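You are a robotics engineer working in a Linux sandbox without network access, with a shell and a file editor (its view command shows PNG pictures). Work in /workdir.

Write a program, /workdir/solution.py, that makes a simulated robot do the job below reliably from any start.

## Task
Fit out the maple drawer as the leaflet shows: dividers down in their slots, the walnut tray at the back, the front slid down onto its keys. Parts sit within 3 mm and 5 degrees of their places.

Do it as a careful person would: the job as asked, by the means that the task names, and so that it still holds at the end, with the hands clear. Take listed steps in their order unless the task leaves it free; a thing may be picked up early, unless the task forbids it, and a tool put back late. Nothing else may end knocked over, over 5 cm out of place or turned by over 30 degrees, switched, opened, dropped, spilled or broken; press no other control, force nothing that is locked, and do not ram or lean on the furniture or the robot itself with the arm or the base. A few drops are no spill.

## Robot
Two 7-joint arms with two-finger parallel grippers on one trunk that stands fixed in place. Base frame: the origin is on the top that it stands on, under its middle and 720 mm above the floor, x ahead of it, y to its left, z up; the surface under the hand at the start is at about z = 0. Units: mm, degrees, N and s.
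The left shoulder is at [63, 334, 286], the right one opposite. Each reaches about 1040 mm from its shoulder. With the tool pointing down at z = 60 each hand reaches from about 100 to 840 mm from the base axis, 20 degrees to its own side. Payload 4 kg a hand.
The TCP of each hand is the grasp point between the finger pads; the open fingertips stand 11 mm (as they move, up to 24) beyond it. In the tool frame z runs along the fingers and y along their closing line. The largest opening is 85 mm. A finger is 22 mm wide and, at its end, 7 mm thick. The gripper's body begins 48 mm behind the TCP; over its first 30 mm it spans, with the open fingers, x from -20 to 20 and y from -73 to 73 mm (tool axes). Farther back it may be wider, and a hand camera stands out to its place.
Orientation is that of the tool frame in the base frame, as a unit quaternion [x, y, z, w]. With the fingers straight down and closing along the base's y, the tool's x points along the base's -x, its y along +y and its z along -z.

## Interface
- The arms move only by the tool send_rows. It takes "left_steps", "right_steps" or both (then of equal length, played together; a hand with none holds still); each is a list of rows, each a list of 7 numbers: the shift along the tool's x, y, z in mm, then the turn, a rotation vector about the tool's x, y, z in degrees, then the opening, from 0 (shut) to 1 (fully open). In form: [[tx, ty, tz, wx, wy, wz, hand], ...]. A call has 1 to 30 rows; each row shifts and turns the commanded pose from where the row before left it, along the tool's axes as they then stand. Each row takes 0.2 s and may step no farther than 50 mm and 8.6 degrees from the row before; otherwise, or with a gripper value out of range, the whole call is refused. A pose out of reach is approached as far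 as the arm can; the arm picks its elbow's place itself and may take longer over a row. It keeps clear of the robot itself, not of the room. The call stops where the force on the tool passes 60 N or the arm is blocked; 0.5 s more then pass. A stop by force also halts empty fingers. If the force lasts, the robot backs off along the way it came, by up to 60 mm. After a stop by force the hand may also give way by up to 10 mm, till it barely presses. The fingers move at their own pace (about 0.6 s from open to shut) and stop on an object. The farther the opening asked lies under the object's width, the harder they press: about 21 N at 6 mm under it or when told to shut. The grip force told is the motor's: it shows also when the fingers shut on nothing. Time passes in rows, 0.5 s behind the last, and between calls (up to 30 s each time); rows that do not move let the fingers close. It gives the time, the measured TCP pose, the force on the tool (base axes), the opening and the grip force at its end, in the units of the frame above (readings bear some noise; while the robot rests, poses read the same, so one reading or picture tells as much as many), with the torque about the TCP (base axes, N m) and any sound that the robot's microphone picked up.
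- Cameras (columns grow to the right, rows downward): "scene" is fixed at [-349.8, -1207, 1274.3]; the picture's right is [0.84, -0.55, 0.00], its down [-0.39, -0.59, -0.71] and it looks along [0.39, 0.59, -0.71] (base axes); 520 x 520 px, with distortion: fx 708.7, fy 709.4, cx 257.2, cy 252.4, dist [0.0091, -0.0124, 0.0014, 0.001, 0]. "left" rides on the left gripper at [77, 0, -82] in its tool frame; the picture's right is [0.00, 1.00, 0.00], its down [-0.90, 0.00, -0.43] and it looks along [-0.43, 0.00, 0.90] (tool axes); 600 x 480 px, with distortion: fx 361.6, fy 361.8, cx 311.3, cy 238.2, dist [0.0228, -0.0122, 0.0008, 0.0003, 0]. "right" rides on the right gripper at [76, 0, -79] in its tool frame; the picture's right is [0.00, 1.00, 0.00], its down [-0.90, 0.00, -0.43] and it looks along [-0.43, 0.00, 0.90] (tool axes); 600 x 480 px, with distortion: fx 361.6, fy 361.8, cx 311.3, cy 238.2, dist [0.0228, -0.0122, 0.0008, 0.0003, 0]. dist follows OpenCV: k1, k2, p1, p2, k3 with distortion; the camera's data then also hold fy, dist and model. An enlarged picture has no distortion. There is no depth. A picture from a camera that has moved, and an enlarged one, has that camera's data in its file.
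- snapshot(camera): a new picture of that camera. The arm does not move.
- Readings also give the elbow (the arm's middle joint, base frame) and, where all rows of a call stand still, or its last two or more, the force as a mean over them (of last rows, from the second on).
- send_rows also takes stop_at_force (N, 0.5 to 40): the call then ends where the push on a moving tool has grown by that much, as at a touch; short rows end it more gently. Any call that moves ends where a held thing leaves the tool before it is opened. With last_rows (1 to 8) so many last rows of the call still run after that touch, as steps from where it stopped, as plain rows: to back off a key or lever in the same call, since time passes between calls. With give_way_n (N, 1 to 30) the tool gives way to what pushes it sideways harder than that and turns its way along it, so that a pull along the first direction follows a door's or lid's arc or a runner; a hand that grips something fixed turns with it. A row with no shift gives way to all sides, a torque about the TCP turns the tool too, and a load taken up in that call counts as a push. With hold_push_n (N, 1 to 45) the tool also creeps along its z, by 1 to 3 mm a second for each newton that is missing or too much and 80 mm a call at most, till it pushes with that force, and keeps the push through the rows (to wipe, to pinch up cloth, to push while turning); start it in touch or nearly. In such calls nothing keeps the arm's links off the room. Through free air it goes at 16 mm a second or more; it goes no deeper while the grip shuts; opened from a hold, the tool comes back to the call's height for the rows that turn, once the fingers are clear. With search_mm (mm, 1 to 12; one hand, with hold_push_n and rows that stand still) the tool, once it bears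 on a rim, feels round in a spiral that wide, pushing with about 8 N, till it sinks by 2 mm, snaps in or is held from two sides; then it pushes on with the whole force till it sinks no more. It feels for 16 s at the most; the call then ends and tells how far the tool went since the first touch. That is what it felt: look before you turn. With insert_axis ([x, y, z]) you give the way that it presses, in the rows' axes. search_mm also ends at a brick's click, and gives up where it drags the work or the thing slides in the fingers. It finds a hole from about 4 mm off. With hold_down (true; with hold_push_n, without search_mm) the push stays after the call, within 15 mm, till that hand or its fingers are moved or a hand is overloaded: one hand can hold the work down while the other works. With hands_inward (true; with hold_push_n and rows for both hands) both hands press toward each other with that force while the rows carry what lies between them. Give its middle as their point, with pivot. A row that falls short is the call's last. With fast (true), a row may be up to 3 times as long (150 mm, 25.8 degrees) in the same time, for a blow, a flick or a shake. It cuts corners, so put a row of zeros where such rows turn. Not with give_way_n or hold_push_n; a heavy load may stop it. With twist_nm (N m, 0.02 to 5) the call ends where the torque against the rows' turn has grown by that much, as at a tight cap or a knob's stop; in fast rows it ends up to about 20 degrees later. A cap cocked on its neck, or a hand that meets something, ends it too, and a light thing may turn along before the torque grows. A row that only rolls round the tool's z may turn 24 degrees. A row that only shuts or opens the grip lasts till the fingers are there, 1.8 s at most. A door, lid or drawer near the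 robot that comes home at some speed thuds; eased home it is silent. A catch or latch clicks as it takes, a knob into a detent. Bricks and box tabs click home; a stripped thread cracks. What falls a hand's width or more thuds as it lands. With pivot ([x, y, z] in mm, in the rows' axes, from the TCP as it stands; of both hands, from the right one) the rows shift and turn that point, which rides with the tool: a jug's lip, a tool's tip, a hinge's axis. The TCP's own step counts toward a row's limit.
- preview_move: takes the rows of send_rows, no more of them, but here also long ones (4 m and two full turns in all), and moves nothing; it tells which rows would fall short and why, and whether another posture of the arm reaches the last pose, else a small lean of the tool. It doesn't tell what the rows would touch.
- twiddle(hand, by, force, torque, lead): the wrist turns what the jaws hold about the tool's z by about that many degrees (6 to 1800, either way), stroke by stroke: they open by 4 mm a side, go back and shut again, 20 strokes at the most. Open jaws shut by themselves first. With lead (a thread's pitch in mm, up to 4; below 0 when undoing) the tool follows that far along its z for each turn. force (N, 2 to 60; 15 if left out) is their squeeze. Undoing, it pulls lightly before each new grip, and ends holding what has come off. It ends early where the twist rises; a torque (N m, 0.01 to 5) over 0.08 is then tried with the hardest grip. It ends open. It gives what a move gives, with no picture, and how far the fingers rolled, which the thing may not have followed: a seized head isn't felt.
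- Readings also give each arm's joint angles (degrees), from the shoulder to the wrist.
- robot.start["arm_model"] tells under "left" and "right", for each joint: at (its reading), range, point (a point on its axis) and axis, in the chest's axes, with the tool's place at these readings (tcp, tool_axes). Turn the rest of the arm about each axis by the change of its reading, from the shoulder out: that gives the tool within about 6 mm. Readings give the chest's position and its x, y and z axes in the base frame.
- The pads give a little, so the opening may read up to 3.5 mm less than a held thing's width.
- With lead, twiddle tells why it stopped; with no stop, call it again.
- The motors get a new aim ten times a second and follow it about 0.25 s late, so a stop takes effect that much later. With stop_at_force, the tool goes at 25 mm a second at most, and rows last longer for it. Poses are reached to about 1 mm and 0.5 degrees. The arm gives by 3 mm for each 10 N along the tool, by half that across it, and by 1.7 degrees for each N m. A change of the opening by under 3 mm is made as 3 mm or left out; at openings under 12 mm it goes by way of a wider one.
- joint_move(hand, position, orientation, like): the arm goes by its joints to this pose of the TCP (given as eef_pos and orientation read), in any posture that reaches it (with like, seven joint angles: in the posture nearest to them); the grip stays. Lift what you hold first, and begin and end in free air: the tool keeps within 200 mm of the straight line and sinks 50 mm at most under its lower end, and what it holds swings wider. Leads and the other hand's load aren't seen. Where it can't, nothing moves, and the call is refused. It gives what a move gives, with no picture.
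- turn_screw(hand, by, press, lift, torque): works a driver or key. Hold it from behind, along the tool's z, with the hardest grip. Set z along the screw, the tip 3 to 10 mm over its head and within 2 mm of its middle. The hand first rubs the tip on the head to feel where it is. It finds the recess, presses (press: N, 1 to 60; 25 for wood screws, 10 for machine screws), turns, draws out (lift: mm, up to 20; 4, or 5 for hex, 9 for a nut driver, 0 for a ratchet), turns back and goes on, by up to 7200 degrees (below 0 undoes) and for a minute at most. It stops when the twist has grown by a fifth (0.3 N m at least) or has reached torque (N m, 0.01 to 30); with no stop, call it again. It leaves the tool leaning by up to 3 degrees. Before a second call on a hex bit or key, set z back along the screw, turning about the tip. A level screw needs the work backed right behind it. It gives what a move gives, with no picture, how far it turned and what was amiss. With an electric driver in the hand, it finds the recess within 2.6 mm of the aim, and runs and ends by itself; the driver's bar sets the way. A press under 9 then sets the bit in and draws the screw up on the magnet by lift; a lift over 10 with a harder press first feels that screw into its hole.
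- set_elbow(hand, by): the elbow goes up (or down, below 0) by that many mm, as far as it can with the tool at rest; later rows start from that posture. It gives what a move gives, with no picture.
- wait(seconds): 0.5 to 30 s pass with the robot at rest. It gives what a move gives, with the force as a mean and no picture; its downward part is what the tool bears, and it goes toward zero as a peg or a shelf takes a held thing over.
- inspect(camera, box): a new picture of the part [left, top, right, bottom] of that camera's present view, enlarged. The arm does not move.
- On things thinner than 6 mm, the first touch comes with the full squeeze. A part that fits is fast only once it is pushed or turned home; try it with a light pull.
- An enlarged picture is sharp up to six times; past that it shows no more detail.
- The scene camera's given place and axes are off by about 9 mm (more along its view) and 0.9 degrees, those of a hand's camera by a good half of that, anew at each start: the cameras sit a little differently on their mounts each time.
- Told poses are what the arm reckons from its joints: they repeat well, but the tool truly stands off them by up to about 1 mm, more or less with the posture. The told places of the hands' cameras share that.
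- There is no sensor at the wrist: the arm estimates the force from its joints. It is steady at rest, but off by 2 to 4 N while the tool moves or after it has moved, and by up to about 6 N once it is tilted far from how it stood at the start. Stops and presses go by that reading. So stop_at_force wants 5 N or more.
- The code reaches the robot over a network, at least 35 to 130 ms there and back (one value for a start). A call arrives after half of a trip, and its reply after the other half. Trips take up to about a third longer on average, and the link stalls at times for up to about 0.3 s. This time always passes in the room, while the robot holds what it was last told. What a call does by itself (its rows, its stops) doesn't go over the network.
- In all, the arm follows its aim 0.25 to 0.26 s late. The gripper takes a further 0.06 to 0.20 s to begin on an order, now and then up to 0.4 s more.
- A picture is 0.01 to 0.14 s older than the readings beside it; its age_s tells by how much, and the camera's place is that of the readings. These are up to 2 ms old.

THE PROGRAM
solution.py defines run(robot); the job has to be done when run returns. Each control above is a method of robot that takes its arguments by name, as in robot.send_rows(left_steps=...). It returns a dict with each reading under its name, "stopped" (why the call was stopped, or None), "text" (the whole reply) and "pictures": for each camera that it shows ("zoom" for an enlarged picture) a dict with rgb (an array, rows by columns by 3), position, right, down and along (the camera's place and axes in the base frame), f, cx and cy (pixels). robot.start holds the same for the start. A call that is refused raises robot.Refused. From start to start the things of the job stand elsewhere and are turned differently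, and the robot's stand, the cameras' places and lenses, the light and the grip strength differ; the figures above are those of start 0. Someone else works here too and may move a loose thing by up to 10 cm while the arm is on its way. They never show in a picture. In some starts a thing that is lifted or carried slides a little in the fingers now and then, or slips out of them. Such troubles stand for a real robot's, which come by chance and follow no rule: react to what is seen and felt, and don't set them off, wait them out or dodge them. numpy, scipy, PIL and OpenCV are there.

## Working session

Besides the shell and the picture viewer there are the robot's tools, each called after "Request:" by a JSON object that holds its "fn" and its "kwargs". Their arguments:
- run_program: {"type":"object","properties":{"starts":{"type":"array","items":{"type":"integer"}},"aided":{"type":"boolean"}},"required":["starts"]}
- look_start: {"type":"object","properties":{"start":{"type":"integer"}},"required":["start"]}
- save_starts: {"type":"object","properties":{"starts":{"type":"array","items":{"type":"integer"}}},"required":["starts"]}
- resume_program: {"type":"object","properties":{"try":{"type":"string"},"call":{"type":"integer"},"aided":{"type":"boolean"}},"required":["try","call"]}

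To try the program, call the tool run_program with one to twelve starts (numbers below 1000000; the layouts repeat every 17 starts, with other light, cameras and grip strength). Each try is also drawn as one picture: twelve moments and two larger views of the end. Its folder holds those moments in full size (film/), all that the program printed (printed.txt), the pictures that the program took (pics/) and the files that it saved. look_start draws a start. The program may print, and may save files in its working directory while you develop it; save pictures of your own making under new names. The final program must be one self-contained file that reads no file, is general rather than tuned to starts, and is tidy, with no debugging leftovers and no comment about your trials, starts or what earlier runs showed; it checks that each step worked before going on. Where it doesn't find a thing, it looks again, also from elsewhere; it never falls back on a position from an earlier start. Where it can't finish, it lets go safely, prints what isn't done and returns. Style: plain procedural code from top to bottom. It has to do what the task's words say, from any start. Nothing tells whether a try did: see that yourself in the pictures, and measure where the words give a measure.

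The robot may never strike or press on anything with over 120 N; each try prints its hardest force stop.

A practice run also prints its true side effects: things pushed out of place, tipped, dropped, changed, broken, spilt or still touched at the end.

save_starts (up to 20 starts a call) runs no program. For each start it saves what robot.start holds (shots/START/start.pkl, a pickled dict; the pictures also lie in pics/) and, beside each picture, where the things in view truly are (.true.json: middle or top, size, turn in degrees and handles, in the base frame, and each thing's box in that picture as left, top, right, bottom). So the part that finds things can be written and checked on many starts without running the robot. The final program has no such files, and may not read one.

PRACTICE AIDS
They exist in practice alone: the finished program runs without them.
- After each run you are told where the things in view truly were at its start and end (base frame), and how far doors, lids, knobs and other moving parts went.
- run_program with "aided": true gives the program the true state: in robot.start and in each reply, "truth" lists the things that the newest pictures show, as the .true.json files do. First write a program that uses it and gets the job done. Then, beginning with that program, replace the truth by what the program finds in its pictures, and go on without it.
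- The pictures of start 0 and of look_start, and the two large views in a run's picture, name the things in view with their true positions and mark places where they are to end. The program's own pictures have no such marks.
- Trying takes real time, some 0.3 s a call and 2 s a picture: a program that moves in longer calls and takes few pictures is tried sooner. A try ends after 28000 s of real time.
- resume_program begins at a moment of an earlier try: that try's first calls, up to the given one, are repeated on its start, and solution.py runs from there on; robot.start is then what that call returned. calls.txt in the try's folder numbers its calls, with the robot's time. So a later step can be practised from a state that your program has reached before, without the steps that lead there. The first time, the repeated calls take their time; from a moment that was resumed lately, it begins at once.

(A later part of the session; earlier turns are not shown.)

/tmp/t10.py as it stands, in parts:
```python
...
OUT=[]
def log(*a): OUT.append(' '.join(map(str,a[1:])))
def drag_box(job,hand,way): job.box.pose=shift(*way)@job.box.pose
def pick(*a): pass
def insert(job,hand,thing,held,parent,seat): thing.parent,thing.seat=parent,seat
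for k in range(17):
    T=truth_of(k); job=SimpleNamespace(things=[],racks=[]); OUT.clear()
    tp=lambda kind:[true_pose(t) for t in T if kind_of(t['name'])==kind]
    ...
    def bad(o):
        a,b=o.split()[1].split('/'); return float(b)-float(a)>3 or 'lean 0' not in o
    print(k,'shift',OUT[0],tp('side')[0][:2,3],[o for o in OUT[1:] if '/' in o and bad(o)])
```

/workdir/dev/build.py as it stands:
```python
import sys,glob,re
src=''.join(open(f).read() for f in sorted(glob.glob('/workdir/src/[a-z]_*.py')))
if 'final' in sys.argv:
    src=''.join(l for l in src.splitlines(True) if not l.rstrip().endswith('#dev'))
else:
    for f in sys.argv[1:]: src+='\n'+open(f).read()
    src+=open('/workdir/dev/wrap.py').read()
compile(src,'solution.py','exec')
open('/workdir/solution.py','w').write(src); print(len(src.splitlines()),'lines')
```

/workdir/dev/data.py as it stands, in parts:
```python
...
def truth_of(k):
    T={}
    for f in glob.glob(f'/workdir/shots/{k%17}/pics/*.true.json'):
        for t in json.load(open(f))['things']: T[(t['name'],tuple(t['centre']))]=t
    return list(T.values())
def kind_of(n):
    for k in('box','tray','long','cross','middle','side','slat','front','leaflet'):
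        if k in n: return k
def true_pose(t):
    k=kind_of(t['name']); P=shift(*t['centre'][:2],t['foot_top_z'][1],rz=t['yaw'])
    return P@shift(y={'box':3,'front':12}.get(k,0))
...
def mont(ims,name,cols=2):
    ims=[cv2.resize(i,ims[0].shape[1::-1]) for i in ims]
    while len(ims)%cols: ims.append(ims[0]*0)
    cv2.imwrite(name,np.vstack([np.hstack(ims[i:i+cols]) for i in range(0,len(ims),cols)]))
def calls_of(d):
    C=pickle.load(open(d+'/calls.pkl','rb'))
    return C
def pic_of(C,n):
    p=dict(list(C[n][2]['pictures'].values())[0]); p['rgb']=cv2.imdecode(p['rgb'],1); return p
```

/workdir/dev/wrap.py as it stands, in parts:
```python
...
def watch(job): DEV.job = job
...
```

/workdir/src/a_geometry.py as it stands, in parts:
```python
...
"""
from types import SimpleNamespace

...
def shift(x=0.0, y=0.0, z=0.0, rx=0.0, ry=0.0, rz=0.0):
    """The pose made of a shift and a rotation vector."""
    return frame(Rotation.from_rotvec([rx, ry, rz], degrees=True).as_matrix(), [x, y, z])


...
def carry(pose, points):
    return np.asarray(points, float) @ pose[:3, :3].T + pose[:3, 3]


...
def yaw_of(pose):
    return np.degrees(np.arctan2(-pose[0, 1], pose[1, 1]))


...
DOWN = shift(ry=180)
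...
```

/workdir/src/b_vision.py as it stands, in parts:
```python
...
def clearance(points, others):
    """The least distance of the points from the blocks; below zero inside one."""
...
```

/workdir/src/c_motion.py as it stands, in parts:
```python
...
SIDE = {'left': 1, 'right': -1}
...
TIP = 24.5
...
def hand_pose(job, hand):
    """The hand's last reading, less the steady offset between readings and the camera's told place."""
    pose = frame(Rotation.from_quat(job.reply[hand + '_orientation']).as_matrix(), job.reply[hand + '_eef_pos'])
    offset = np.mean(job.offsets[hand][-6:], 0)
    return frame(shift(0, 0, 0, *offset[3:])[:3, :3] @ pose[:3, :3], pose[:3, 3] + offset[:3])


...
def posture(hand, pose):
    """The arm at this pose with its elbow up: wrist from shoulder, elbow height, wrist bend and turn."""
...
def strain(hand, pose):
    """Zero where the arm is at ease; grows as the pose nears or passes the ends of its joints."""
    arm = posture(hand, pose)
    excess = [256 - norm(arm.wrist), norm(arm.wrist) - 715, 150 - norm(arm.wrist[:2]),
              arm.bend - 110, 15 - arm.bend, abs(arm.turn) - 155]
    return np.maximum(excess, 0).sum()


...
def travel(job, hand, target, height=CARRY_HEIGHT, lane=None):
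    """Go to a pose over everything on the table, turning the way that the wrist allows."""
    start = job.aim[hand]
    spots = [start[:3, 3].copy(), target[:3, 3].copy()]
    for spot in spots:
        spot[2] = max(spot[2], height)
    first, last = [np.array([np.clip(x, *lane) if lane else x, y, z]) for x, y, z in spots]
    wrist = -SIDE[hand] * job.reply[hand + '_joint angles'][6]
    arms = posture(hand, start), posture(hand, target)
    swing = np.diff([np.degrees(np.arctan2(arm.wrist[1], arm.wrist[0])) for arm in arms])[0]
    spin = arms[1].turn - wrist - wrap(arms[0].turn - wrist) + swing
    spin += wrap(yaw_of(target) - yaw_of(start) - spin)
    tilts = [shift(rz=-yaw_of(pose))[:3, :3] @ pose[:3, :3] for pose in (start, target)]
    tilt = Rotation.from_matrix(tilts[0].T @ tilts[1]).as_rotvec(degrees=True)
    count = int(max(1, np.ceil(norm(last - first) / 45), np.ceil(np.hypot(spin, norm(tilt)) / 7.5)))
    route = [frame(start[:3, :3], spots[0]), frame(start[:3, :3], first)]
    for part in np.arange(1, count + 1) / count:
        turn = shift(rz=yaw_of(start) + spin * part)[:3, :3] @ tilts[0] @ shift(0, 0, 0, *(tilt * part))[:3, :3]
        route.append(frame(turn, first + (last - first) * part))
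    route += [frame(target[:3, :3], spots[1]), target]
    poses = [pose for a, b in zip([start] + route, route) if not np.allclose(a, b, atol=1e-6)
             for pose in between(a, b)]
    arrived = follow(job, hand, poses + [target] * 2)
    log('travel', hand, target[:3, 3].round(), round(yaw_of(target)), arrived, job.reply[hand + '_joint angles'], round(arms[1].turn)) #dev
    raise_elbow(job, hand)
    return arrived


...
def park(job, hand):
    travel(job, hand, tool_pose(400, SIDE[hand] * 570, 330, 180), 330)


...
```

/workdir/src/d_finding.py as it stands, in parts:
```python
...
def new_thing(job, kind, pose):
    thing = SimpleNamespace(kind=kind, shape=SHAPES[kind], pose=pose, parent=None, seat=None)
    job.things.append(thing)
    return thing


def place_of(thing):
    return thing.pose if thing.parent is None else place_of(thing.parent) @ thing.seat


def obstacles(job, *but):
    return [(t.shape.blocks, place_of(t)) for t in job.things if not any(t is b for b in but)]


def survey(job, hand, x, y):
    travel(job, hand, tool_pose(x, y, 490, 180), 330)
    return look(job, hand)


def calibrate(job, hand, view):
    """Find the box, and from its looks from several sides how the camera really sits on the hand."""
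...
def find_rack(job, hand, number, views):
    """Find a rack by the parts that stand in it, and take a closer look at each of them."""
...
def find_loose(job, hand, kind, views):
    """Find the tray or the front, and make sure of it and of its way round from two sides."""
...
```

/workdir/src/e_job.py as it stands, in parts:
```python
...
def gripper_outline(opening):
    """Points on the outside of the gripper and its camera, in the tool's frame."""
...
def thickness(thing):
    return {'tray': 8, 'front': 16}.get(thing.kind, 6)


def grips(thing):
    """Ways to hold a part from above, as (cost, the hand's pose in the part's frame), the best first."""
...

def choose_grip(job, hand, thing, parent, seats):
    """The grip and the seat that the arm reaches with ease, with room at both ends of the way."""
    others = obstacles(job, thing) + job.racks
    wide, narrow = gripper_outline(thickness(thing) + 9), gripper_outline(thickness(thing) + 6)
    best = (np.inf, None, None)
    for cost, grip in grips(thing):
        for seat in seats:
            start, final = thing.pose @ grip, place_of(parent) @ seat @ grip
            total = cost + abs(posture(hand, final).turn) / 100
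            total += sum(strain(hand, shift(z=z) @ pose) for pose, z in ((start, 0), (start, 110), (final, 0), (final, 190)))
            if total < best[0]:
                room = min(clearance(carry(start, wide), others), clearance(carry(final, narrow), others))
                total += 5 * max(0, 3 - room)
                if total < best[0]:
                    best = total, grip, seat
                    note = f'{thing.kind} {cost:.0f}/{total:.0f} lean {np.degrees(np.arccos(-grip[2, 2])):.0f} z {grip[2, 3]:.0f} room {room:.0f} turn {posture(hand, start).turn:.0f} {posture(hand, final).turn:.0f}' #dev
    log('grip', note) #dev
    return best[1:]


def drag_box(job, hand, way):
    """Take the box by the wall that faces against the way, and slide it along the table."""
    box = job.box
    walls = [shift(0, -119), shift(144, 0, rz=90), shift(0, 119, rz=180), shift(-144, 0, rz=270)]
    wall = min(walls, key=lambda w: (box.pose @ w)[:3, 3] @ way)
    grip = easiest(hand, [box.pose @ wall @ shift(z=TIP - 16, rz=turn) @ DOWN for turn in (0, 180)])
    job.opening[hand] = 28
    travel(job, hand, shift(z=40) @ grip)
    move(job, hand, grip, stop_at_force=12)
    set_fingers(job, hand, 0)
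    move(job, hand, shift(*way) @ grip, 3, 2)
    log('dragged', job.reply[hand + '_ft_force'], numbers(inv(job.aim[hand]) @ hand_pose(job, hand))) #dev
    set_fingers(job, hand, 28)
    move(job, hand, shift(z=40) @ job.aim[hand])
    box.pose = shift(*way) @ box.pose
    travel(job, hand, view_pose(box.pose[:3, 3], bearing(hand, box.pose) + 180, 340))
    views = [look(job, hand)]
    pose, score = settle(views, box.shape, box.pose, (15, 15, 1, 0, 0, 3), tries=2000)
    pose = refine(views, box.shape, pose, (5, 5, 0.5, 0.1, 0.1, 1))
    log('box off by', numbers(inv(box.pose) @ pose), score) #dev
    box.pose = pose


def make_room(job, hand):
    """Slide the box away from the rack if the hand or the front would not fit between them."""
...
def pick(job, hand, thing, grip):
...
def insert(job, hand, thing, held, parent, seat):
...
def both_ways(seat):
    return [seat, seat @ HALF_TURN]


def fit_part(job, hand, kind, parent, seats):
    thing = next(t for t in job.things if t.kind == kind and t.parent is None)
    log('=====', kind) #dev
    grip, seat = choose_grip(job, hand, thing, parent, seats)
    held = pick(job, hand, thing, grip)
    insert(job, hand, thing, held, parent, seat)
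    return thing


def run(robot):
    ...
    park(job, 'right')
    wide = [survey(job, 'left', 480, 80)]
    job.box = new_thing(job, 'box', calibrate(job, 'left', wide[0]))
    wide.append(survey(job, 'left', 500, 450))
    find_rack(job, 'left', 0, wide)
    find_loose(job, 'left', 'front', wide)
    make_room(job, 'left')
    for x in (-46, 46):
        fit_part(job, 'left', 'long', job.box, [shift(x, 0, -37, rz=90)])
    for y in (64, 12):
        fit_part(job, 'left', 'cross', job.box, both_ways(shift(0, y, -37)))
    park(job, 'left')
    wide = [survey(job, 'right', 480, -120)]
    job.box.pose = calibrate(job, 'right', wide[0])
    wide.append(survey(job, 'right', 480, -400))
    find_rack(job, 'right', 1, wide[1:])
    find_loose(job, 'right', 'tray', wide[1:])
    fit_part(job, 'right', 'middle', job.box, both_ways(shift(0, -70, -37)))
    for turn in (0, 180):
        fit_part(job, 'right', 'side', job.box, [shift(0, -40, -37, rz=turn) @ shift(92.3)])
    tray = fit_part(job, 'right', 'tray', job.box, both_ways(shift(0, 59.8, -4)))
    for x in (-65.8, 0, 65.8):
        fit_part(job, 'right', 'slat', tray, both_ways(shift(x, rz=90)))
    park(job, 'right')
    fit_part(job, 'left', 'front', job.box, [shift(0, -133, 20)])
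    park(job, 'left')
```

```bash
cd /workdir; python3 - <<'E'
import re
s=open('src/e_job.py').read()
old=s[s.index('def choose_grip'):s.index('def drag_box')]
new='''def choose_grip(job, thing, parent, seats):
    """The hand, grip and seat that are reached with ease, with room at both ends of the way."""
    others = obstacles(job, thing) + job.racks
    wide, narrow = gripper_outline(thickness(thing) + 9), gripper_outline(thickness(thing) + 6)
    best = (np.inf, None, None, None)
    for (cost, grip), hand, seat in product(grips(thing), SIDE, seats):
        start, final = thing.pose @ grip, place_of(parent) @ seat @ grip
        total = cost + 6 * (hand != job.busy)
        if total < best[0]:
            total += abs(posture(hand, final).turn) / 100
            total += sum(strain(hand, shift(z=z) @ pose) for pose, z in ((start, 0), (start, 110), (final, 0), (final, 190)))
        if total < best[0]:
            room = min(clearance(carry(start, wide), others), clearance(carry(final, narrow), others))
            total += 5 * max(0, 3 - room)
            if total < best[0]:
                best = total, hand, grip, seat
                note = f'{thing.kind} {cost:.0f}/{total:.0f} {hand} lean {np.degrees(np.arccos(-grip[2, 2])):.0f} z {grip[2, 3]:.0f} room {room:.0f} turn {posture(hand, start).turn:.0f} {posture(hand, final).turn:.0f}' #dev
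    log('grip', note) #dev
    return best[1:]


'''
s=s.replace(old,new)
old=s[s.index('def fit_part'):]
new='''def fit_part(job, kind, parent, seats):
    thing = next(t for t in job.things if t.kind == kind and t.parent is None)
    log('=====', kind) #dev
    hand, grip, seat = choose_grip(job, thing, parent, seats)
    held = pick(job, hand, thing, grip)
    insert(job, hand, thing, held, parent, seat)
    return thing


def run(robot):
    job = SimpleNamespace(robot=robot, reply=robot.start, things=[], racks=[], aim={}, busy='right',
                          offsets={hand: [np.zeros(6)] for hand in SIDE},
                          mount={hand: np.eye(4) for hand in SIDE}, opening={hand: 85.0 for hand in SIDE})
    watch(job) #dev
    for hand in SIDE:
        job.aim[hand] = hand_pose(job, hand)
    job.busy = 'left'
    wide = [survey(job, 'right', 480, -120)]
    job.box = new_thing(job, 'box', calibrate(job, 'right', wide[0]))
    wide.append(survey(job, 'right', 480, -400))
    find_rack(job, 'right', 1, wide[1:])
    find_loose(job, 'right', 'tray', wide[1:])
    wide = [survey(job, 'left', 480, 80)]
    job.box.pose = calibrate(job, 'left', wide[0])
    wide.append(survey(job, 'left', 500, 450))
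    find_rack(job, 'left', 0, wide)
    find_loose(job, 'left', 'front', wide)
    make_room(job, 'left')
    for x in (-46, 46):
        fit_part(job, 'long', job.box, [shift(x, 0, -37, rz=90)])
    for y in (64, 12):
        fit_part(job, 'cross', job.box, both_ways(shift(0, y, -37)))
    fit_part(job, 'middle', job.box, both_ways(shift(0, -70, -37)))
    seats = [shift(0, -40, -37, rz=turn) @ shift(92.3) for turn in (0, 180)]
    first = fit_part(job, 'side', job.box, seats)
    fit_part(job, 'side', job.box, [seat for seat in seats if seat is not first.seat])
    tray = fit_part(job, 'tray', job.box, both_ways(shift(0, 59.8, -4)))
    for x in (-65.8, 0, 65.8):
        fit_part(job, 'slat', tray, both_ways(shift(x, rz=90)))
    fit_part(job, 'front', job.box, [shift(0, -133, 20)])
    park(job, job.busy)
'''
s=s.replace(old,new)
open('src/e_job.py','w').write(s)
s=open('src/a_geometry.py').read()
s=s.replace("from types import","from itertools import product\nfrom types import")
open('src/a_geometry.py','w').write(s)
s=open('src/c_motion.py').read()
s=s.replace('''    """Go to a pose over everything on the table, turning the way that the wrist allows."""
''','''    """Go to a pose over everything on the table, turning the way that the wrist allows."""
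    if job.busy != hand:
        park(job, job.busy)
        job.busy = hand
''')
s=s.replace("abs(arm.turn) - 155]","2 * (abs(arm.turn) - 150)]")
open('src/c_motion.py','w').write(s)
t=open('/tmp/t10.py').read()
t=t.replace("fit_part(job, 'left', ","fit_part(job, ").replace("fit_part(job, 'right', ","fit_part(job, ").replace("def pick(*a): pass","def pick(job,hand,*a): job.busy=hand").replace("racks=[])","racks=[],busy='left')")
t=t.replace("[o for o in OUT[1:] if '/' in o and bad(o)]","''.join(o.split()[2][0] for o in OUT[1:]),[o for o in OUT[1:] if '/' in o and bad(o) and 'slat' not in o]").replace(">3 or",">9 or")
open('/tmp/t10.py','w').write(t)
E
time python3 /tmp/t10.py
```

```text
Traceback (most recent call last):
  File "/tmp/t10.py", line 28, in <module>
    print(k,'shift',OUT[0],tp('side')[0][:2,3],''.join(o.split()[2][0] for o in OUT[1:]),[o for o in OUT[1:] if '/' in o and bad(o) and 'slat' not in o])
                                               ~~~~~~~^^^^^^^^^^^^^^^^^^^^^^^^^^^^^^^^^^
  File "/tmp/t10.py", line 28, in <genexpr>
    print(k,'shift',OUT[0],tp('side')[0][:2,3],''.join(o.split()[2][0] for o in OUT[1:]),[o for o in OUT[1:] if '/' in o and bad(o) and 'slat' not in o])
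                                                       ~~~~~~~~~^^^
IndexError: list index out of range

real	0m1.537s
user	0m1.282s
sys	0m0.178s
```

```bash
cd /workdir; sed -i "s/for o in OUT\[1:\]),/for o in OUT[1:] if '\/' in o),/" /tmp/t10.py; time python3 /tmp/t10.py
```

```text
0 shift 0 [ 240. -515.] llllrrrrrrrr []
1 shift 0 [ 190. -515.] llllrrrrrrrr ['middle -18/-8 right lean 0 z 6 room 3 turn 137 58', 'side -18/1 right lean 5 z 4 room 5 turn 157 98']
2 shift 12 [ 240. -415.] llllrlrrrrrl ['middle -14/-5 right lean 5 z 8 room 3 turn 132 43', 'side -12/-6 left lean 15 z 4 room 4 turn -17 -57']
3 shift 8 [ 240. -415.] llllrlrrrrrl ['middle -14/-5 right lean 5 z 8 room 3 turn 132 50', 'side -12/-6 left lean 15 z 4 room 4 turn -17 -59']
4 shift 0 [ 240. -415.] llllrlrrrrrl ['middle -14/-5 right lean 5 z 8 room 3 turn 132 -41', 'side -12/-6 left lean 15 z 4 room 4 turn -17 68']
5 shift 0 [ 240. -415.] llllrlrrrrrl ['middle -14/-5 right lean 5 z 8 room 3 turn 132 -71', 'side -12/-6 left lean 15 z 4 room 4 turn -17 86']
6 shift 0 [ 240. -465.] llllrrrrrrrl ['side -18/-15 right lean 5 z 4 room 5 turn 146 -61']
7 shift 6 [ 240. -415.] llllrlrlrrrl ['middle -14/-5 right lean 5 z 8 room 3 turn 132 -42', 'side -12/-6 left lean 15 z 4 room 4 turn -17 85']
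8 shift 16 [ 240. -415.] llllrlrrrrrr ['middle -14/-5 right lean 5 z 8 room 3 turn 132 57', 'side -12/-6 left lean 15 z 4 room 4 turn -17 -46', 'front 0/24 right lean 25 z 10 room 3 turn -82 128']
9 shift 20 [ 240. -365.] llllllllrrrl ['middle -9/-6 left lean 10 z 10 room 3 turn -21 75', 'side -18/-17 left lean 5 z 4 room 5 turn -16 51', 'side -15/-14 left lean 10 z 4 room 5 turn -24 -135']
10 shift 0 [ 240. -415.] llllrlrrrrrl ['middle -14/-5 right lean 5 z 8 room 3 turn 132 55', 'side -12/-6 left lean 15 z 4 room 4 turn -17 -47']
11 shift 16 [ 240. -515.] llllrrrrrrrl ['tray -14/3 right lean 0 z 4 room 15 turn 8 145']
12 shift 8 [ 240. -365.] llllllrrrrrl ['middle -9/-7 left lean 10 z 10 room 3 turn -21 -62', 'side -18/-17 left lean 5 z 4 room 5 turn -16 -40']
13 shift 0 [ 240. -415.] llllrlrrrrrl ['middle -14/-5 right lean 5 z 8 room 3 turn 132 -45', 'side -12/-6 left lean 15 z 4 room 4 turn -17 77']
14 shift 0 [ 240. -315.] lllllllllrrl ['side -18/-16 left lean 5 z 4 room 5 turn -24 -116']
15 shift 0 [ 240. -365.] llllllrrrrrl ['middle -9/-7 left lean 10 z 10 room 3 turn -21 -64', 'side -18/-17 left lean 5 z 4 room 5 turn -16 -44']
16 shift 18 [ 240. -415.] llllrlrrrrrl ['middle -14/-5 right lean 5 z 8 room 3 turn 132 45', 'side -12/-6 left lean 15 z 4 room 4 turn -17 -58']
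real	0m12.037s
user	0m11.926s
sys	0m0.042s
```

```bash
cd /workdir; cat > /tmp/t11.py <<'E'
exec(open('/workdir/dev/data.py').read())
for f in sorted(glob.glob('/workdir/src/[c-z]_*.py')): exec(compile(open(f).read(),f,'exec'))
for k in range(17):
    T=truth_of(k)
    tp=lambda kind:[true_pose(t) for t in T if kind_of(t['name'])==kind]
    B=tp('box')[0];F=tp('front')[0];Y=tp('tray')[0]
    out=[]
    for turn in(0,180):
        g=shift(0,0,-14,rz=turn)@DOWN@shift(z=-TIP)
        a,b=posture('left',F@g),posture('left',B@shift(0,-133,20)@g)
        out.append(f'span {norm(a.wrist):.0f} {norm(b.wrist):.0f} turn {a.turn:.0f} {b.turn:.0f}')
    print(k,'box',B[:2,3].round(),round(yaw_of(B)),'front',F[:2,3].round(),round(yaw_of(F)),'tray',Y[:2,3].round(),round(yaw_of(Y)),out)
E
python3 /tmp/t11.py
```

```text
0 box [ 384. -166.] 172 front [355. 252.] -180 tray [ 303. -389.] 4 ['span 338 519 turn 15 39', 'span 338 519 turn -165 -141']
1 box [ 378. -153.] -87 front [305. 251.] 180 tray [ 328. -388.] 1 ['span 295 542 turn 18 162', 'span 295 542 turn -162 -18']
2 box [351. -35.] -95 front [421. 463.] 1 tray [ 320. -279.] 0 ['span 409 412 turn 161 151', 'span 409 412 turn -19 -29']
3 box [399. -41.] -94 front [392. 435.] -165 tray [ 374. -291.] -2 ['span 375 439 turn -3 146', 'span 375 439 turn 177 -34']
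4 box [384. -41.] 2 front [360. 472.] 11 tray [ 329. -248.] 0 ['span 360 617 turn 166 -121', 'span 360 617 turn -14 59']
5 box [270. -55.] 180 front [355. 351.] 180 tray [ 353. -285.] -2 ['span 329 356 turn -4 50', 'span 329 356 turn 176 -130']
6 box [375. -85.] -175 front [348. 387.] 6 tray [ 331. -324.] 8 ['span 325 437 turn 175 48', 'span 325 437 turn -5 -132']
7 box [372. -34.] -165 front [355. 352.] -180 tray [ 276. -288.] -4 ['span 329 389 turn -4 55', 'span 329 389 turn 176 -125']
8 box [369. -30.] -86 front [355. 351.] 180 tray [ 409. -285.] -3 ['span 329 432 turn -4 158', 'span 329 432 turn 176 -22']
9 box [328.  50.] 0 front [355. 401.] 180 tray [ 300. -193.] -7 ['span 336 512 turn -14 -123', 'span 336 512 turn 166 57']
10 box [362. -57.] -88 front [478. 473.] 161 tray [ 355. -291.] 2 ['span 463 449 turn -38 159', 'span 463 449 turn 142 -21']
11 box [ 323. -111.] -177 front [284. 325.] 176 tray [ 274. -332.] -4 ['span 264 424 turn -3 53', 'span 264 424 turn 177 -127']
12 box [379.  12.] -91 front [382. 461.] 153 tray [ 355. -217.] -3 ['span 374 392 turn -49 148', 'span 374 392 turn 131 -32']
13 box [387. -50.] -170 front [542. 412.] 152 tray [ 325. -294.] -1 ['span 509 416 turn -38 49', 'span 509 416 turn 142 -131']
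14 box [230.  33.] -171 front [393. 546.] -122 tray [ 355. -185.] 0 ['span 423 263 turn 25 57', 'span 423 263 turn -155 -123']
15 box [411. -10.] -93 front [418. 494.] 161 tray [ 379. -236.] 2 ['span 418 422 turn -44 144', 'span 418 422 turn 136 -36']
16 box [368. -31.] -95 front [355. 352.] -180 tray [ 316. -288.] -4 ['span 329 415 turn -4 148', 'span 329 415 turn 176 -32']
```

```bash
cd /workdir; sed -i 's/2 \* (abs(arm.turn) - 150)\]/(abs(arm.turn) - 145) \/ 4, 3 * (abs(arm.turn) - 166)]/' src/c_motion.py; python3 /tmp/t10.py | cut -c1-150; python3 dev/build.py
```

```text
0 shift 0 [ 240. -515.] llllrrrrrrrr []
1 shift 0 [ 190. -515.] llllrrrrrrrr ['middle -18/-8 right lean 0 z 6 room 3 turn 137 58', 'side -18/-12 right lean 5 z 4 room 5 turn 157 98']
2 shift 12 [ 240. -415.] llllrlrrrrrl ['middle -14/-5 right lean 5 z 8 room 3 turn 132 43', 'side -12/-6 left lean 15 z 4 room 4 turn -17 -57']
3 shift 8 [ 240. -415.] llllrrrrrrrl ['middle -14/-5 right lean 5 z 8 room 3 turn 132 50', 'side -12/-7 right lean 15 z 4 room 4 turn 162 116']
4 shift 0 [ 240. -415.] llllrrrrrrrl ['middle -14/-5 right lean 5 z 8 room 3 turn 132 -41', 'side -12/-6 right lean 15 z 4 room 4 turn 162 -119']
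5 shift 0 [ 240. -415.] llllrrrrrrrl ['middle -14/-5 right lean 5 z 8 room 3 turn 132 -71', 'side -12/-7 right lean 15 z 4 room 4 turn 162 -124']
6 shift 0 [ 240. -465.] llllrrrrrrrl ['side -18/-15 right lean 5 z 4 room 5 turn 146 -61']
7 shift 6 [ 240. -415.] llllrrrlrrrl ['middle -14/-5 right lean 5 z 8 room 3 turn 132 -42', 'side -12/-6 right lean 15 z 4 room 4 turn 162 -104']
8 shift 16 [ 240. -415.] llllrrrrrrrl ['middle -14/-5 right lean 5 z 8 room 3 turn 132 57', 'side -12/-7 right lean 15 z 4 room 4 turn 162 122', 'fron
9 shift 20 [ 240. -365.] llllllllrrrl ['middle -9/-6 left lean 10 z 10 room 3 turn -21 75', 'side -18/-17 left lean 5 z 4 room 5 turn -16 51', 'side -
10 shift 0 [ 240. -415.] llllrrrrrrrl ['middle -14/-5 right lean 5 z 8 room 3 turn 132 55', 'side -12/-7 right lean 15 z 4 room 4 turn 162 126']
11 shift 16 [ 240. -515.] llllrrrrrrrl ['tray -14/3 right lean 0 z 4 room 15 turn 8 145']
12 shift 8 [ 240. -365.] llllllrrrrrl ['middle -9/-7 left lean 10 z 10 room 3 turn -21 -62', 'side -18/-17 left lean 5 z 4 room 5 turn -16 -40']
13 shift 0 [ 240. -415.] llllrrrrrrrl ['middle -14/-5 right lean 5 z 8 room 3 turn 132 -45', 'side -12/-7 right lean 15 z 4 room 4 turn 162 -101']
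14 shift 0 [ 240. -315.] lllllllllrrl ['side -18/-16 left lean 5 z 4 room 5 turn -24 -116']
15 shift 0 [ 240. -365.] llllllrrrrrl ['middle -9/-7 left lean 10 z 10 room 3 turn -21 -64', 'side -18/-17 left lean 5 z 4 room 5 turn -16 -44']
16 shift 18 [ 240. -415.] llllrrrrrrrl ['middle -14/-5 right lean 5 z 8 room 3 turn 132 45', 'side -12/-7 right lean 15 z 4 room 4 turn 162 126', 'fro
886 lines
```

Request:
{"fn": "run_program", "kwargs": {"starts": [9,14], "aided": true}}

```text
start 9: the program ran to its end; ended at 607 s after 253 calls; force stops 0; side effects: none; picture: runs/011_start9/film.png
truly, at the start (base frame, mm): maple drawer box middle [328.0, 47.0, 43.0], turned 0.0 degrees; long divider middle [355.0, 200.0, 26.0], turned 0.0 degrees; long divider middle [355.0, 290.0, 26.0], turned 0.0 degrees; cross divider middle [355.0, 245.0, 26.0], turned 0.0 degrees; cross divider middle [355.0, 335.0, 26.0], turned 0.0 degrees; side divider middle [240.0, -365.0, 26.0], turned -90.0 degrees; side divider middle [326.0, -365.0, 26.0], turned -90.0 degrees; middle divider middle [283.0, -365.0, 26.0], turned -90.0 degrees; walnut top tray middle [300.0, -193.0, 17.0], turned -7.0 degrees; walnut slat middle [369.0, -365.0, 20.0], turned -90.0 degrees; walnut slat middle [412.0, -365.0, 20.0], turned -90.0 degrees; walnut slat middle [455.0, -365.0, 20.0], turned -90.0 degrees; sage drawer front middle [355.0, 413.0, 59.0], turned 180.0 degrees; drawer leaflet middle [657.0, 121.0, 133.0], turned -89.0 degrees
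truly, at the end (base frame, mm): maple drawer box middle [327.0, 27.0, 43.0], turned 0.0 degrees; long divider middle [281.0, 30.0, 28.0], turned 90.0 degrees; long divider middle [373.0, 30.0, 28.0], turned 90.0 degrees; cross divider middle [327.0, 94.0, 28.0], turned 0.0 degrees; cross divider middle [327.0, 42.0, 28.0], turned 0.0 degrees; side divider middle [419.0, -10.0, 28.0], turned 0.0 degrees; side divider middle [235.0, -10.0, 28.0], turned -179.0 degrees; middle divider middle [327.0, -40.0, 28.0], turned 0.0 degrees; walnut top tray middle [301.0, -196.0, 17.0], turned -7.0 degrees; walnut slat middle [399.0, 90.0, 62.0], turned -89.0 degrees; walnut slat middle [332.0, 91.0, 62.0], turned 90.0 degrees; walnut slat middle [398.0, -204.0, 23.0], turned -123.0 degrees; sage drawer front middle [355.0, 414.0, 59.0], turned 180.0 degrees

start 14: the program ran to its end; ended at 576 s after 246 calls; force stops 0; side effects: none; picture: runs/011_start14/film.png
truly, at the start (base frame, mm): maple drawer box middle [230.0, 36.0, 43.0], turned -171.0 degrees; long divider middle [355.0, 250.0, 26.0], turned 0.0 degrees; long divider middle [355.0, 340.0, 26.0], turned 0.0 degrees; cross divider middle [355.0, 295.0, 26.0], turned 0.0 degrees; cross divider middle [355.0, 385.0, 26.0], turned 0.0 degrees; side divider middle [240.0, -315.0, 26.0], turned -90.0 degrees; side divider middle [326.0, -315.0, 26.0], turned -90.0 degrees; middle divider middle [283.0, -315.0, 26.0], turned -90.0 degrees; walnut top tray middle [355.0, -185.0, 17.0], turned 0.0 degrees; walnut slat middle [369.0, -315.0, 20.0], turned -90.0 degrees; walnut slat middle [412.0, -315.0, 20.0], turned -90.0 degrees; walnut slat middle [455.0, -315.0, 20.0], turned -90.0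 degrees; sage drawer front middle [383.0, 552.0, 56.0], turned -122.0 degrees; drawer leaflet middle [637.0, 33.0, 133.0], turned -96.0 degrees
truly, at the end (base frame, mm): maple drawer box middle [231.0, 38.0, 43.0], turned -171.0 degrees; long divider middle [277.0, 42.0, 28.0], turned -81.0 degrees; long divider middle [186.0, 27.0, 28.0], turned -81.0 degrees; cross divider middle [233.0, 23.0, 28.0], turned 9.0 degrees; side divider middle [316.0, 89.0, 28.0], turned 9.0 degrees; side divider middle [134.0, 60.0, 28.0], turned -171.0 degrees; middle divider middle [220.0, 104.0, 28.0], turned 9.0 degrees; walnut top tray middle [242.0, -25.0, 65.0], turned 9.0 degrees; walnut slat middle [307.0, -14.0, 67.0], turned -81.0 degrees; walnut slat middle [241.0, -24.0, 67.0], turned -81.0 degrees; walnut slat middle [177.0, -36.0, 67.0], turned -81.0 degrees; sage drawer front middle [383.0, 552.0, 56.0], turned -122.0 degrees
```

```bash
ls /workdir/runs | tail -3
```

```text
010_start4
011_start14
011_start9
```

```bash
cd /workdir; grep -v "travel\|TRUE \|carried" runs/011_start9/log.txt | cut -c1-190 | awk '/=====/{n++} n<=0 || n>=8' | grep -v "^\[[0-9]*\] \(long\|cross\|side\|middle\|slat\) \[" | head -70
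```

```text
[3] box 0.7 [333.84  53.41  81.36   0.     0.     0.28]
[9] elbow 21.5 [42.5, 24.2, -23.4, 73.5, 9.6, 84.2, 79.2] None [-0.54 -0.06 -0.34  0.1  -0.25  0.3 ]
[10] calib right [ 1.82  0.76 -0.55 -0.62  0.22 -0.05 -6.13 -4.01 -0.25  0.01  0.09  0.  ] 0.13
[12] rack 0.46 [ 348.58 -365.98   46.05    0.      0.    -89.74]
[14] tray 0.55 [ 299.57 -193.34   29.78    0.      0.     -7.27]
[18] tray [0.6225938585069445, 0.6248699127681672] [ 300.18 -193.35   31.47    0.08    0.1   172.57]
[21] box 0.68 [328.64  56.37  87.61   0.     0.     0.52]
[27] calib left [ 4.24  1.77  1.72  0.29  0.16  0.47  0.02 -6.22 -0.02 -0.11  0.06 -0.33] 0.17
[29] rack 0.56 [355.48 267.33  46.22   0.     0.    -0.15]
[31] front 0.67 [355.99 401.18 111.73   0.     0.   179.84]
[35] front [0.5461819083602341, 0.48131960409658925] [355.78 401.61 110.92  -0.23   0.09 179.96]
[35] room: shift 20
[39] dragged [1.3, 2.8, 1.4] [ 0.82 -3.39  0.58 -0.06 -0.07 -0.24]
[43] box off by [-0.65  3.08 -0.24 -0.   -0.    0.16] 0.64
[169] ===== tray
[169] grip tray -20/-20 left lean 0 z 4 room 17 turn 60 47
[171] pick tray 0.62 [-0.27 -0.83  0.91 -0.07  0.01 -0.04]
[174] closed 8.2 35.4 [ 0.58  0.69 -0.21 -0.07  0.28  0.06] [-0.5, -0.6, -0.5]
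[176] STOP stopped in row 6 (left hand): the held thing left the tool; the commanded pose is now the measured one []
[177] TRUESLIP [   2.2    3.3 -217.5] tilt 0
[177] held 0.26 [-0.05  0.98  0.   -0.   -0.01  0.02] free [-0.48  1.1   0.21 -0.   -0.65  0.15]
[177] parent 0.74 [-0.12 -0.33 -0.23 -0.02  0.03 -0.  ]
[180] TRUESLIP [ 27.4 285.8 -89.7] tilt 0
[180] held 0.18 [-0.13 -0.54  0.04 -0.   -0.   -0.26] free [-0.83 -0.17  0.55  0.   -0.38  0.06]
[180] parent 0.63 [-0.31 -0.04  0.38  0.13 -0.1  -0.05]
[180] off [-0.26 -2.08 -0.66  0.39 -0.16 -0.27] lag [-0.16 -0.46 -0.04 -0.26 -0.07  0.03]
[182] PROBE 37 [] [ 0.73  0.29 -0.75 -0.01  0.15  0.23] [0.9, -0.6, 0.6] [0.4, 0.01, 0.02]
[183] HOME True [ 0.55  0.2  -1.49 -0.01  0.15  0.23] [2.0, -0.7, -0.5]
[185] ===== slat
[185] grip slat -20/-9 right lean 0 z 4 room 2 turn 97 39
[188] pick slat 0.65 [ 0.18 -0.17  0.02  0.05 -0.   -0.12]
[191] closed 6.1 34.4 [-0.7  -0.41 -0.33  0.02  0.13  0.01] [0.1, 1.0, 1.2]
[194] held 0.47 [ 0.4   0.09  0.02 -0.    0.   -0.07] free [ 0.26  0.1   0.62 -0.   -0.08 -0.07]
[194] parent 0.22 [-2.94 -0.11 -1.6  -0.09  0.04  0.15]
[197] held 0.54 [ 0.42  0.1   0.03  0.    0.   -0.06] free [ 0.24  0.12  1.03  0.   -0.49 -0.05]
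[197] parent 0.22 [-2.1   0.65 -1.94 -0.14 -0.01 -0.25]
[197] off [-1.36 -1.98  1.98  0.19 -0.12 -0.05] lag [ 0.37  0.11 -0.03 -0.19  0.02  0.31]
[199] PROBE 28 [] [ 0.46  1.08 -0.81 -0.18  0.15  0.49] [0.2, 1.1, -0.7] [-0.31, -0.02, 0.14]
[200] HOME True [ 0.27  0.95 -1.85 -0.18  0.15  0.49] [0.1, 1.4, 0.3]
[202] ===== slat
[202] grip slat -20/-15 right lean 0 z 4 room 2 turn -84 33
[205] pick slat 0.65 [ 0.28 -0.13  0.02  0.05  0.    0.  ]
[208] closed 6.1 34.4 [-0.21  0.16  0.    0.06  0.15 -0.09] [1.2, 1.0, -0.1]
[212] held 0.62 [-0.02 -0.12  0.    0.    0.   -0.14] free [ 0.41 -0.16  2.29  0.    1.37 -0.07]
[212] parent 0.22 [-1.52 -0.31  0.24  0.01  0.01  0.28]
[215] held 0.68 [-0.01 -0.13  0.    0.    0.   -0.11] free [ 0.42 -0.13  2.67  0.    1.98 -0.1 ]
[215] parent 0.25 [ 0.97  0.93 -1.46 -0.16  0.01 -0.04]
[215] off [ 0.3  -0.96  1.8  -0.02  0.15  0.25] lag [-0.74 -0.02 -0.34 -0.03  0.02 -0.18]
[217] PROBE 28 [] [ 0.5   0.57 -0.39  0.04  0.21 -0.29] [-0.3, -0.3, -1.0] [-0.07, 0.0, 0.06]
[218] HOME True [ 1.05  0.6  -1.13  0.04  0.05 -0.29] [-0.7, 1.2, 1.5]
[220] ===== slat
[220] grip slat -20/-15 right lean 0 z 4 room 2 turn 95 27
[222] pick slat 0.59 [ 0.24 -0.08  0.08 -0.   -0.   -0.16]
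[225] closed 6.1 34.6 [ 0.13 -0.66 -0.42 -0.04 -0.25 -0.24] [0.5, 0.7, 0.3]
[227] STOP stopped in row 13 (right hand): the held thing left the tool; the commanded pose is now the measured one []
[228] TRUESLIP [-166.1   -1.  -174.7] tilt 1
[228] held -0.11 [ 0.45 -2.09  0.02  0.    0.    0.29] free [ 0.22 -2.05  0.64  0.    0.53  0.28]
[228] parent 0.0 [ 0.  0.  0. -0. -0.  0.]
[231] TRUESLIP [ -1.9  64.9 -31.3] tilt 1
[231] held -0.08 [-0.24 -1.87 -0.01  0.   -0.   -0.09] free [-1.12 -1.86  0.89  0.    1.77 -0.03]
[231] parent 0.29 [ 1.13  0.58 -1.03  0.    0.01  0.01]
[231] off [-1.76  1.24  0.18 -0.08 -0.11 -0.66] lag [ 0.48 -0.12  0.84  0.06 -0.11  0.27]
[233] PROBE 28 [] [ 0.82  1.11 -0.06 -0.06 -0.14  0.51] [0.8, 1.1, 0.2] [-0.19, 0.03, 0.09]
[234] HOME True [ 0.99  0.87 -1.6  -0.06 -0.14  0.51] [0.0, 1.5, 0.3]
[236] ===== front
[236] grip front -14/-7 left lean 0 z 10 room 6 turn -14 -122
[239] pick front 0.66 [ 0.02 -0.49 -0.18  0.    0.   -0.04]
[241] STOP stopped in row 5 (left hand): the force on the tool changed by as much as was asked; the commanded pose now lies on the row's line, as far along as the tool got []
[242] closed 0.0 29.0 [  0.1    0.12 -14.48  -0.03   0.21  -0.08] [0.9, 0.0, -1.2]
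[245] TRUESLIP [  28.5  528.3 -117.9] tilt 0
```

View /workdir/runs/011_start9/film.png

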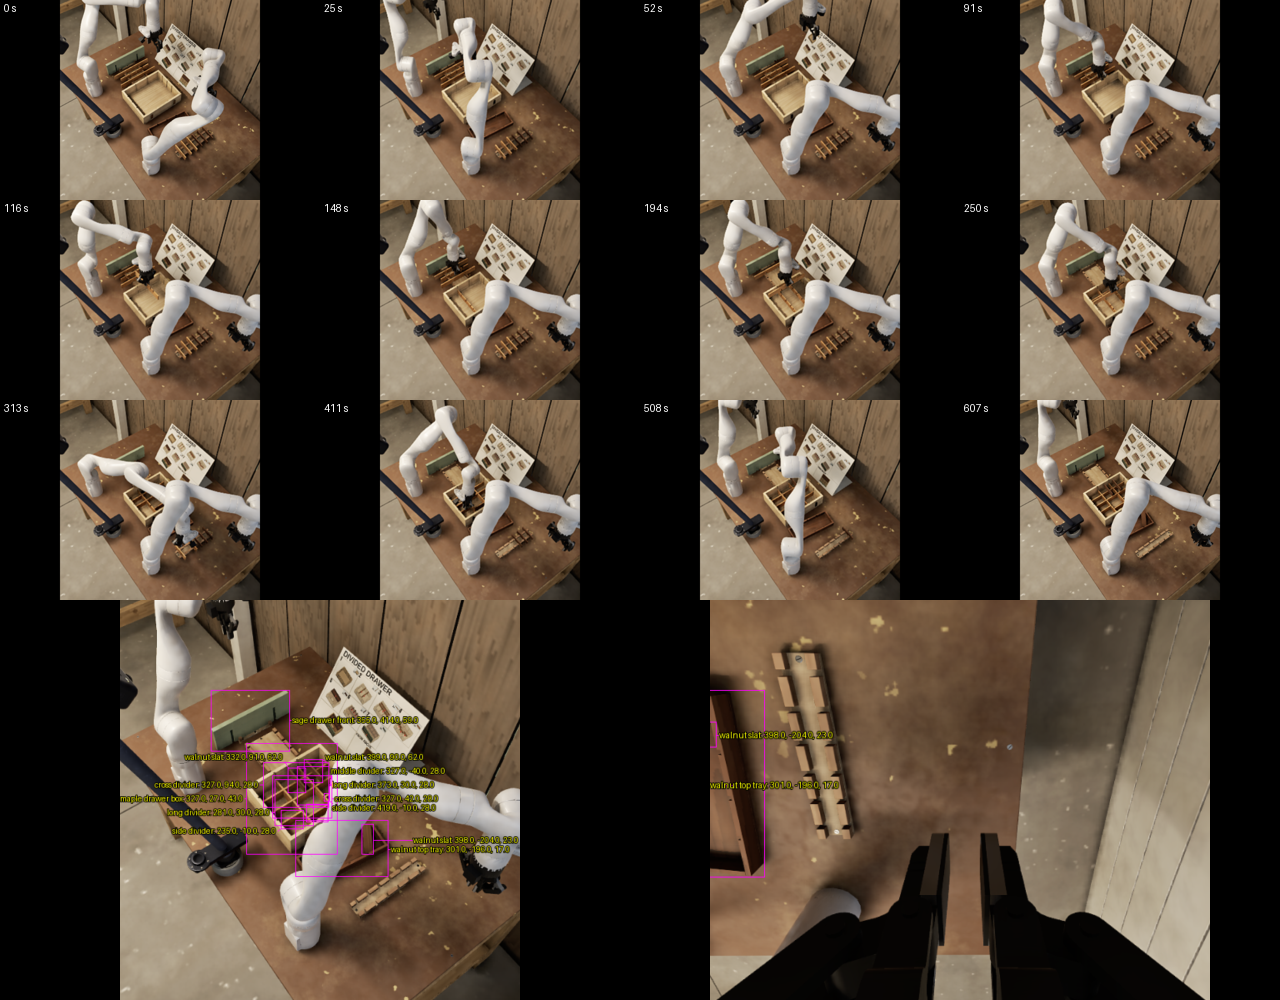

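```bash
cd /workdir; grep "STOP\|TRUESLIP\|=====\|SOUND\|elbow\|closed" runs/011_start14/log.txt | cut -c1-150 | head -60; python3 - <<'E'
exec(open('dev/data.py').read())
C=calls_of('runs/011_start9')
for n in (175,176,227): print(n,C[n][2]['text'][:1300].replace('\n',' | ') if n==176 else {k:C[n][2][k] for k in C[n][2] if 'opening' in k or 'eef' in k or 'sound' in k or k=='t' or 'grip' in k})
print(C[176][2].keys())
E
```

```text
[28] elbow 15.52 [8.4, 27.2, 55.1, 44.3, -25.0, 116.9, 31.6] None [-1.08 -0.77  0.55 -0.09  0.22 -0.01]
[33] elbow 21.61 [-4.4, 24.4, 35.4, 73.2, -8.7, 92.4, 41.1] None [ 0.11 -0.68  0.29  0.18  0.06  0.21]
[36] elbow 15.81 [-13.9, 16.6, 44.1, 85.3, -18.5, 86.8, -58.4] None [ 1.02  0.23  0.63 -0.16  0.04 -0.05]
[37] ===== long
[42] closed 6.0 25.9 [-0.04 -0.25 -0.31 -0.14  0.02 -0.38] [1.4, 0.4, 1.6]
[48] TRUESLIP [-0.9  2.1 -3.2] tilt 0
[51] STOP stopped in row 20 (left hand): the force on the tool changed by as much as was asked; the commanded pose now lies on the row's line, as far 
[53] ===== long
[58] closed 6.0 26.1 [-0.17  0.31 -0.19 -0.1   0.14 -0.11] [0.6, -0.3, 1.0]
[61] TRUESLIP [ 1.   1.7 -3.3] tilt 0
[64] TRUESLIP [-0.   1.8 -3. ] tilt 0
[67] STOP stopped in row 20 (left hand): the force on the tool changed by as much as was asked; the commanded pose now lies on the row's line, as far 
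[69] ===== cross
[74] closed 6.0 25.6 [-0.33  0.13 -0.14  0.16 -0.24 -0.05] [0.2, -0.2, 1.4]
[77] TRUESLIP [ 1.6 -0.1  1.4] tilt 1
[87] ===== cross
[92] closed 6.0 25.5 [ 0.23  0.59 -0.42  0.02 -0.08 -0.11] [-2.4, -0.8, 2.3]
[95] TRUESLIP [1.7 0.7 1.4] tilt 1
[98] TRUESLIP [1.6 0.3 1.3] tilt 1
[105] ===== middle
[110] closed 6.0 26.1 [ 0.65 -0.3  -0.46  0.2  -0.07  0.01] [-1.0, -0.7, 3.2]
[121] STOP stopped in row 7 (left hand): the force on the tool changed by as much as was asked; the commanded pose now lies on the row's line, as far 
[123] ===== side
[128] closed 6.0 25.6 [-0.5   0.15 -0.79 -0.13 -0.23  0.07] [-1.9, 0.3, 1.6]
[141] STOP stopped in row 6 (left hand): the force on the tool changed by as much as was asked; the commanded pose now lies on the row's line, as far 
[143] ===== side
[148] closed 6.0 25.7 [-0.46 -0.   -0.23  0.    0.14  0.45] [-0.4, -1.3, 2.5]
[163] ===== tray
[168] closed 8.1 26.4 [-0.69 -0.29 -0.17 -0.12 -0.36  0.1 ] [-0.8, 0.5, 1.5]
[171] TRUESLIP [-1.5 -0.2  1.5] tilt 1
[179] ===== slat
[184] closed 6.0 25.7 [-0.14  0.56 -0.27 -0.25 -0.13 -0.18] [-0.3, 0.3, 1.1]
[186] STOP None ['left hand out of reach, approached as far as the arm can: row 5 (row 5: joint 4 at its end (1 is at the shoulder); short by 11.0 mm 
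[187] elbow 15.86 [62.9, 68.7, -24.4, 1.1, 21.5, 105.5, 25.6] None [ 0.05 -0.1   0.51 -0.    0.    0.  ]
[188] TRUESLIP [-0.   1.7  0.8] tilt 1
[196] ===== slat
[202] closed 6.0 25.8 [-0.42 -0.85 -0.33 -0.12  0.09  0.26] [0.1, 0.2, 0.4]
[211] STOP stopped in row 9 (right hand): the force on the tool changed by as much as was asked; the commanded pose now lies on the row's line, as far
[213] ===== slat
[218] closed 6.0 26.3 [-0.27  0.57 -0.37  0.18 -0.16  0.13] [-0.5, 1.9, 1.5]
[229] ===== front
[234] STOP stopped in row 6 (left hand): the force on the tool changed by as much as was asked; the commanded pose now lies on the row's line, as far 
[235] closed 0.0 21.8 [ -0.14   0.37 -15.24   0.15  -0.09   0.11] [-0.7, -0.4, 5.9]
[238] TRUESLIP [-233.3 -340.9 -121.5] tilt 2
175 {'t': 424.5, 'left_eef_pos': [293.3, -241.6, 60.8], 'left_opening': 8.2, 'left_grip_force': 36.4, 'right_eef_pos': [400.3, -570.2, 330.4], 'right_opening': 85.3, 'right_grip_force': 0.0}
176 t: 426.2 | left_eef_pos: [296.8, -241.1, 254.6] | left_orientation: [0.998, -0.066, 0.002, 0.0] | left_ft_force: [-0.1, -1.2, -0.5] | left_ft_torque: [0.17, -0.13, 0.19] | left_opening: 0.0 | left_grip_force: 28.6 | left_joint angles: [68.2, 46.1, 2.0, 46.3, -1.3, 87.5, -59.1] | left_elbow: [178.0, 49.9, 577.3] | right_eef_pos: [400.2, -570.2, 330.5] | right_orientation: [1.0, 0.0, 0.0, -0.001] | right_ft_force: [-0.9, 0.4, 0.4] | right_ft_torque: [-0.13, -0.17, 0.09] | right_opening: 85.3 | right_grip_force: 0.0 | right_joint angles: [-18.5, 14.9, 22.6, 85.5, -5.8, 80.7, 41.3] | right_elbow: [162.9, -370.9, 691.9] | left joints allow a turn about the tool's z of: [250.0, -130.0] | chest position: [-0.1, -0.0, 285.9] | chest axes: [[1.0, 0.0, 0.0], [0.0, 1.0, 0.0], [0.0, 0.0, 1.0]] | heard: thud | stopped in row 6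 (left hand): the held thing left the tool; the commanded pose is now the measured one
227 {'t': 543.4, 'left_eef_pos': [397.8, 567.8, 332.0], 'left_opening': 15.0, 'left_grip_force': 0.1, 'right_eef_pos': [334.3, -74.1, 256.1], 'right_opening': 0.0, 'right_grip_force': 28.3}
dict_keys(['stopped', 'text', 't', 'left_eef_pos', 'left_orientation', 'left_ft_force', 'left_ft_torque', 'left_opening', 'left_grip_force', 'left_joint angles', 'left_elbow', 'right_eef_pos', 'right_orientation', 'right_ft_force', 'right_ft_torque', 'right_opening', 'right_grip_force', 'right_joint angles', 'right_elbow', "left joints allow a turn about the tool's z of", 'chest position', 'chest axes', 'heard', 'stopped in row 6 (left hand)', 'truth', 'pictures'])
```

```bash
cd /workdir; python3 - <<'E'
exec(open('dev/data.py').read())
C=calls_of('runs/011_start9')
print([C[n][2]['left_opening'] for n in (238,239,240,241)], [C[n][2]['left_eef_pos'] for n in (239,240,241,242)])
ims=[cv2.imread(f'runs/011_start9/fit{n:03d}.jpg') for n in (33,35,239)]
p=pic_of(C,241); ims.append(p['rgb'][:,:,::-1])
mont(ims,'/tmp/m.jpg')
im=cv2.imread('/tmp/m.jpg'); cv2.imwrite('/tmp/m.jpg',cv2.resize(im,None,fx=.8,fy=.8,interpolation=cv2.INTER_AREA))
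E
```

```text
Traceback (most recent call last):
  File "<stdin>", line 3, in <module>
KeyError: 'left_opening'
```

View /tmp/m.jpg

```text
The path /tmp/m.jpg does not exist. Please provide a valid path.
```

```bash
cd /workdir; python3 - <<'E'
exec(open('dev/data.py').read())
C=calls_of('runs/011_start9')
print(C[239][2].keys())
print([C[n][2]['left_opening'] for n in (238,240,241)], [C[n][2]['left_eef_pos'] for n in (240,241,242)])
ims=[cv2.imread(f'runs/011_start9/fit{n:03d}.jpg') for n in (33,35,239)]
p=pic_of(C,241); print(C[241][2]['pictures'].keys()); 
p=C[241][2]['pictures']['left']; ims.append(cv2.imdecode(p['rgb'],1)[:,:,::-1])
mont(ims,'/tmp/m.jpg')
im=cv2.imread('/tmp/m.jpg'); cv2.imwrite('/tmp/m.jpg',cv2.resize(im,None,fx=.8,fy=.8,interpolation=cv2.INTER_AREA))
E
```

```text
dict_keys(['stopped', 'text', 'taken', 'truth', 'pictures'])
[24.8, 24.8, 24.8] [[354.3, 401.3, 146.3], [354.8, 400.9, 135.0], [354.8, 401.1, 135.0]]Traceback (most recent call last):
  File "<stdin>", line 6, in <module>
  File "<string>", line 38, in pic_of
IndexError: list index out of range
```

```bash
cd /workdir; python3 - <<'E'
exec(open('dev/data.py').read())
C=calls_of('runs/011_start9')
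ims=[cv2.imread(f'runs/011_start9/fit{n:03d}.jpg') for n in (33,35,239)]
ims.append(cv2.imread('runs/011_start14/fit232.jpg'))
mont(ims,'/tmp/m.jpg')
im=cv2.imread('/tmp/m.jpg'); cv2.imwrite('/tmp/m.jpg',cv2.resize(im,None,fx=.8,fy=.8,interpolation=cv2.INTER_AREA))
print([t for t in C[239][2]['truth'] if 'front' in t['name']])
E
```

```text
[{'name': 'sage drawer front', 'centre': [355.0, 413.0, 59.0], 'size': [310.0, 40.0, 105.0], 'yaw': 180.0, 'tilt': 0, 'foot_top_z': [6.0, 111.0]}]
```

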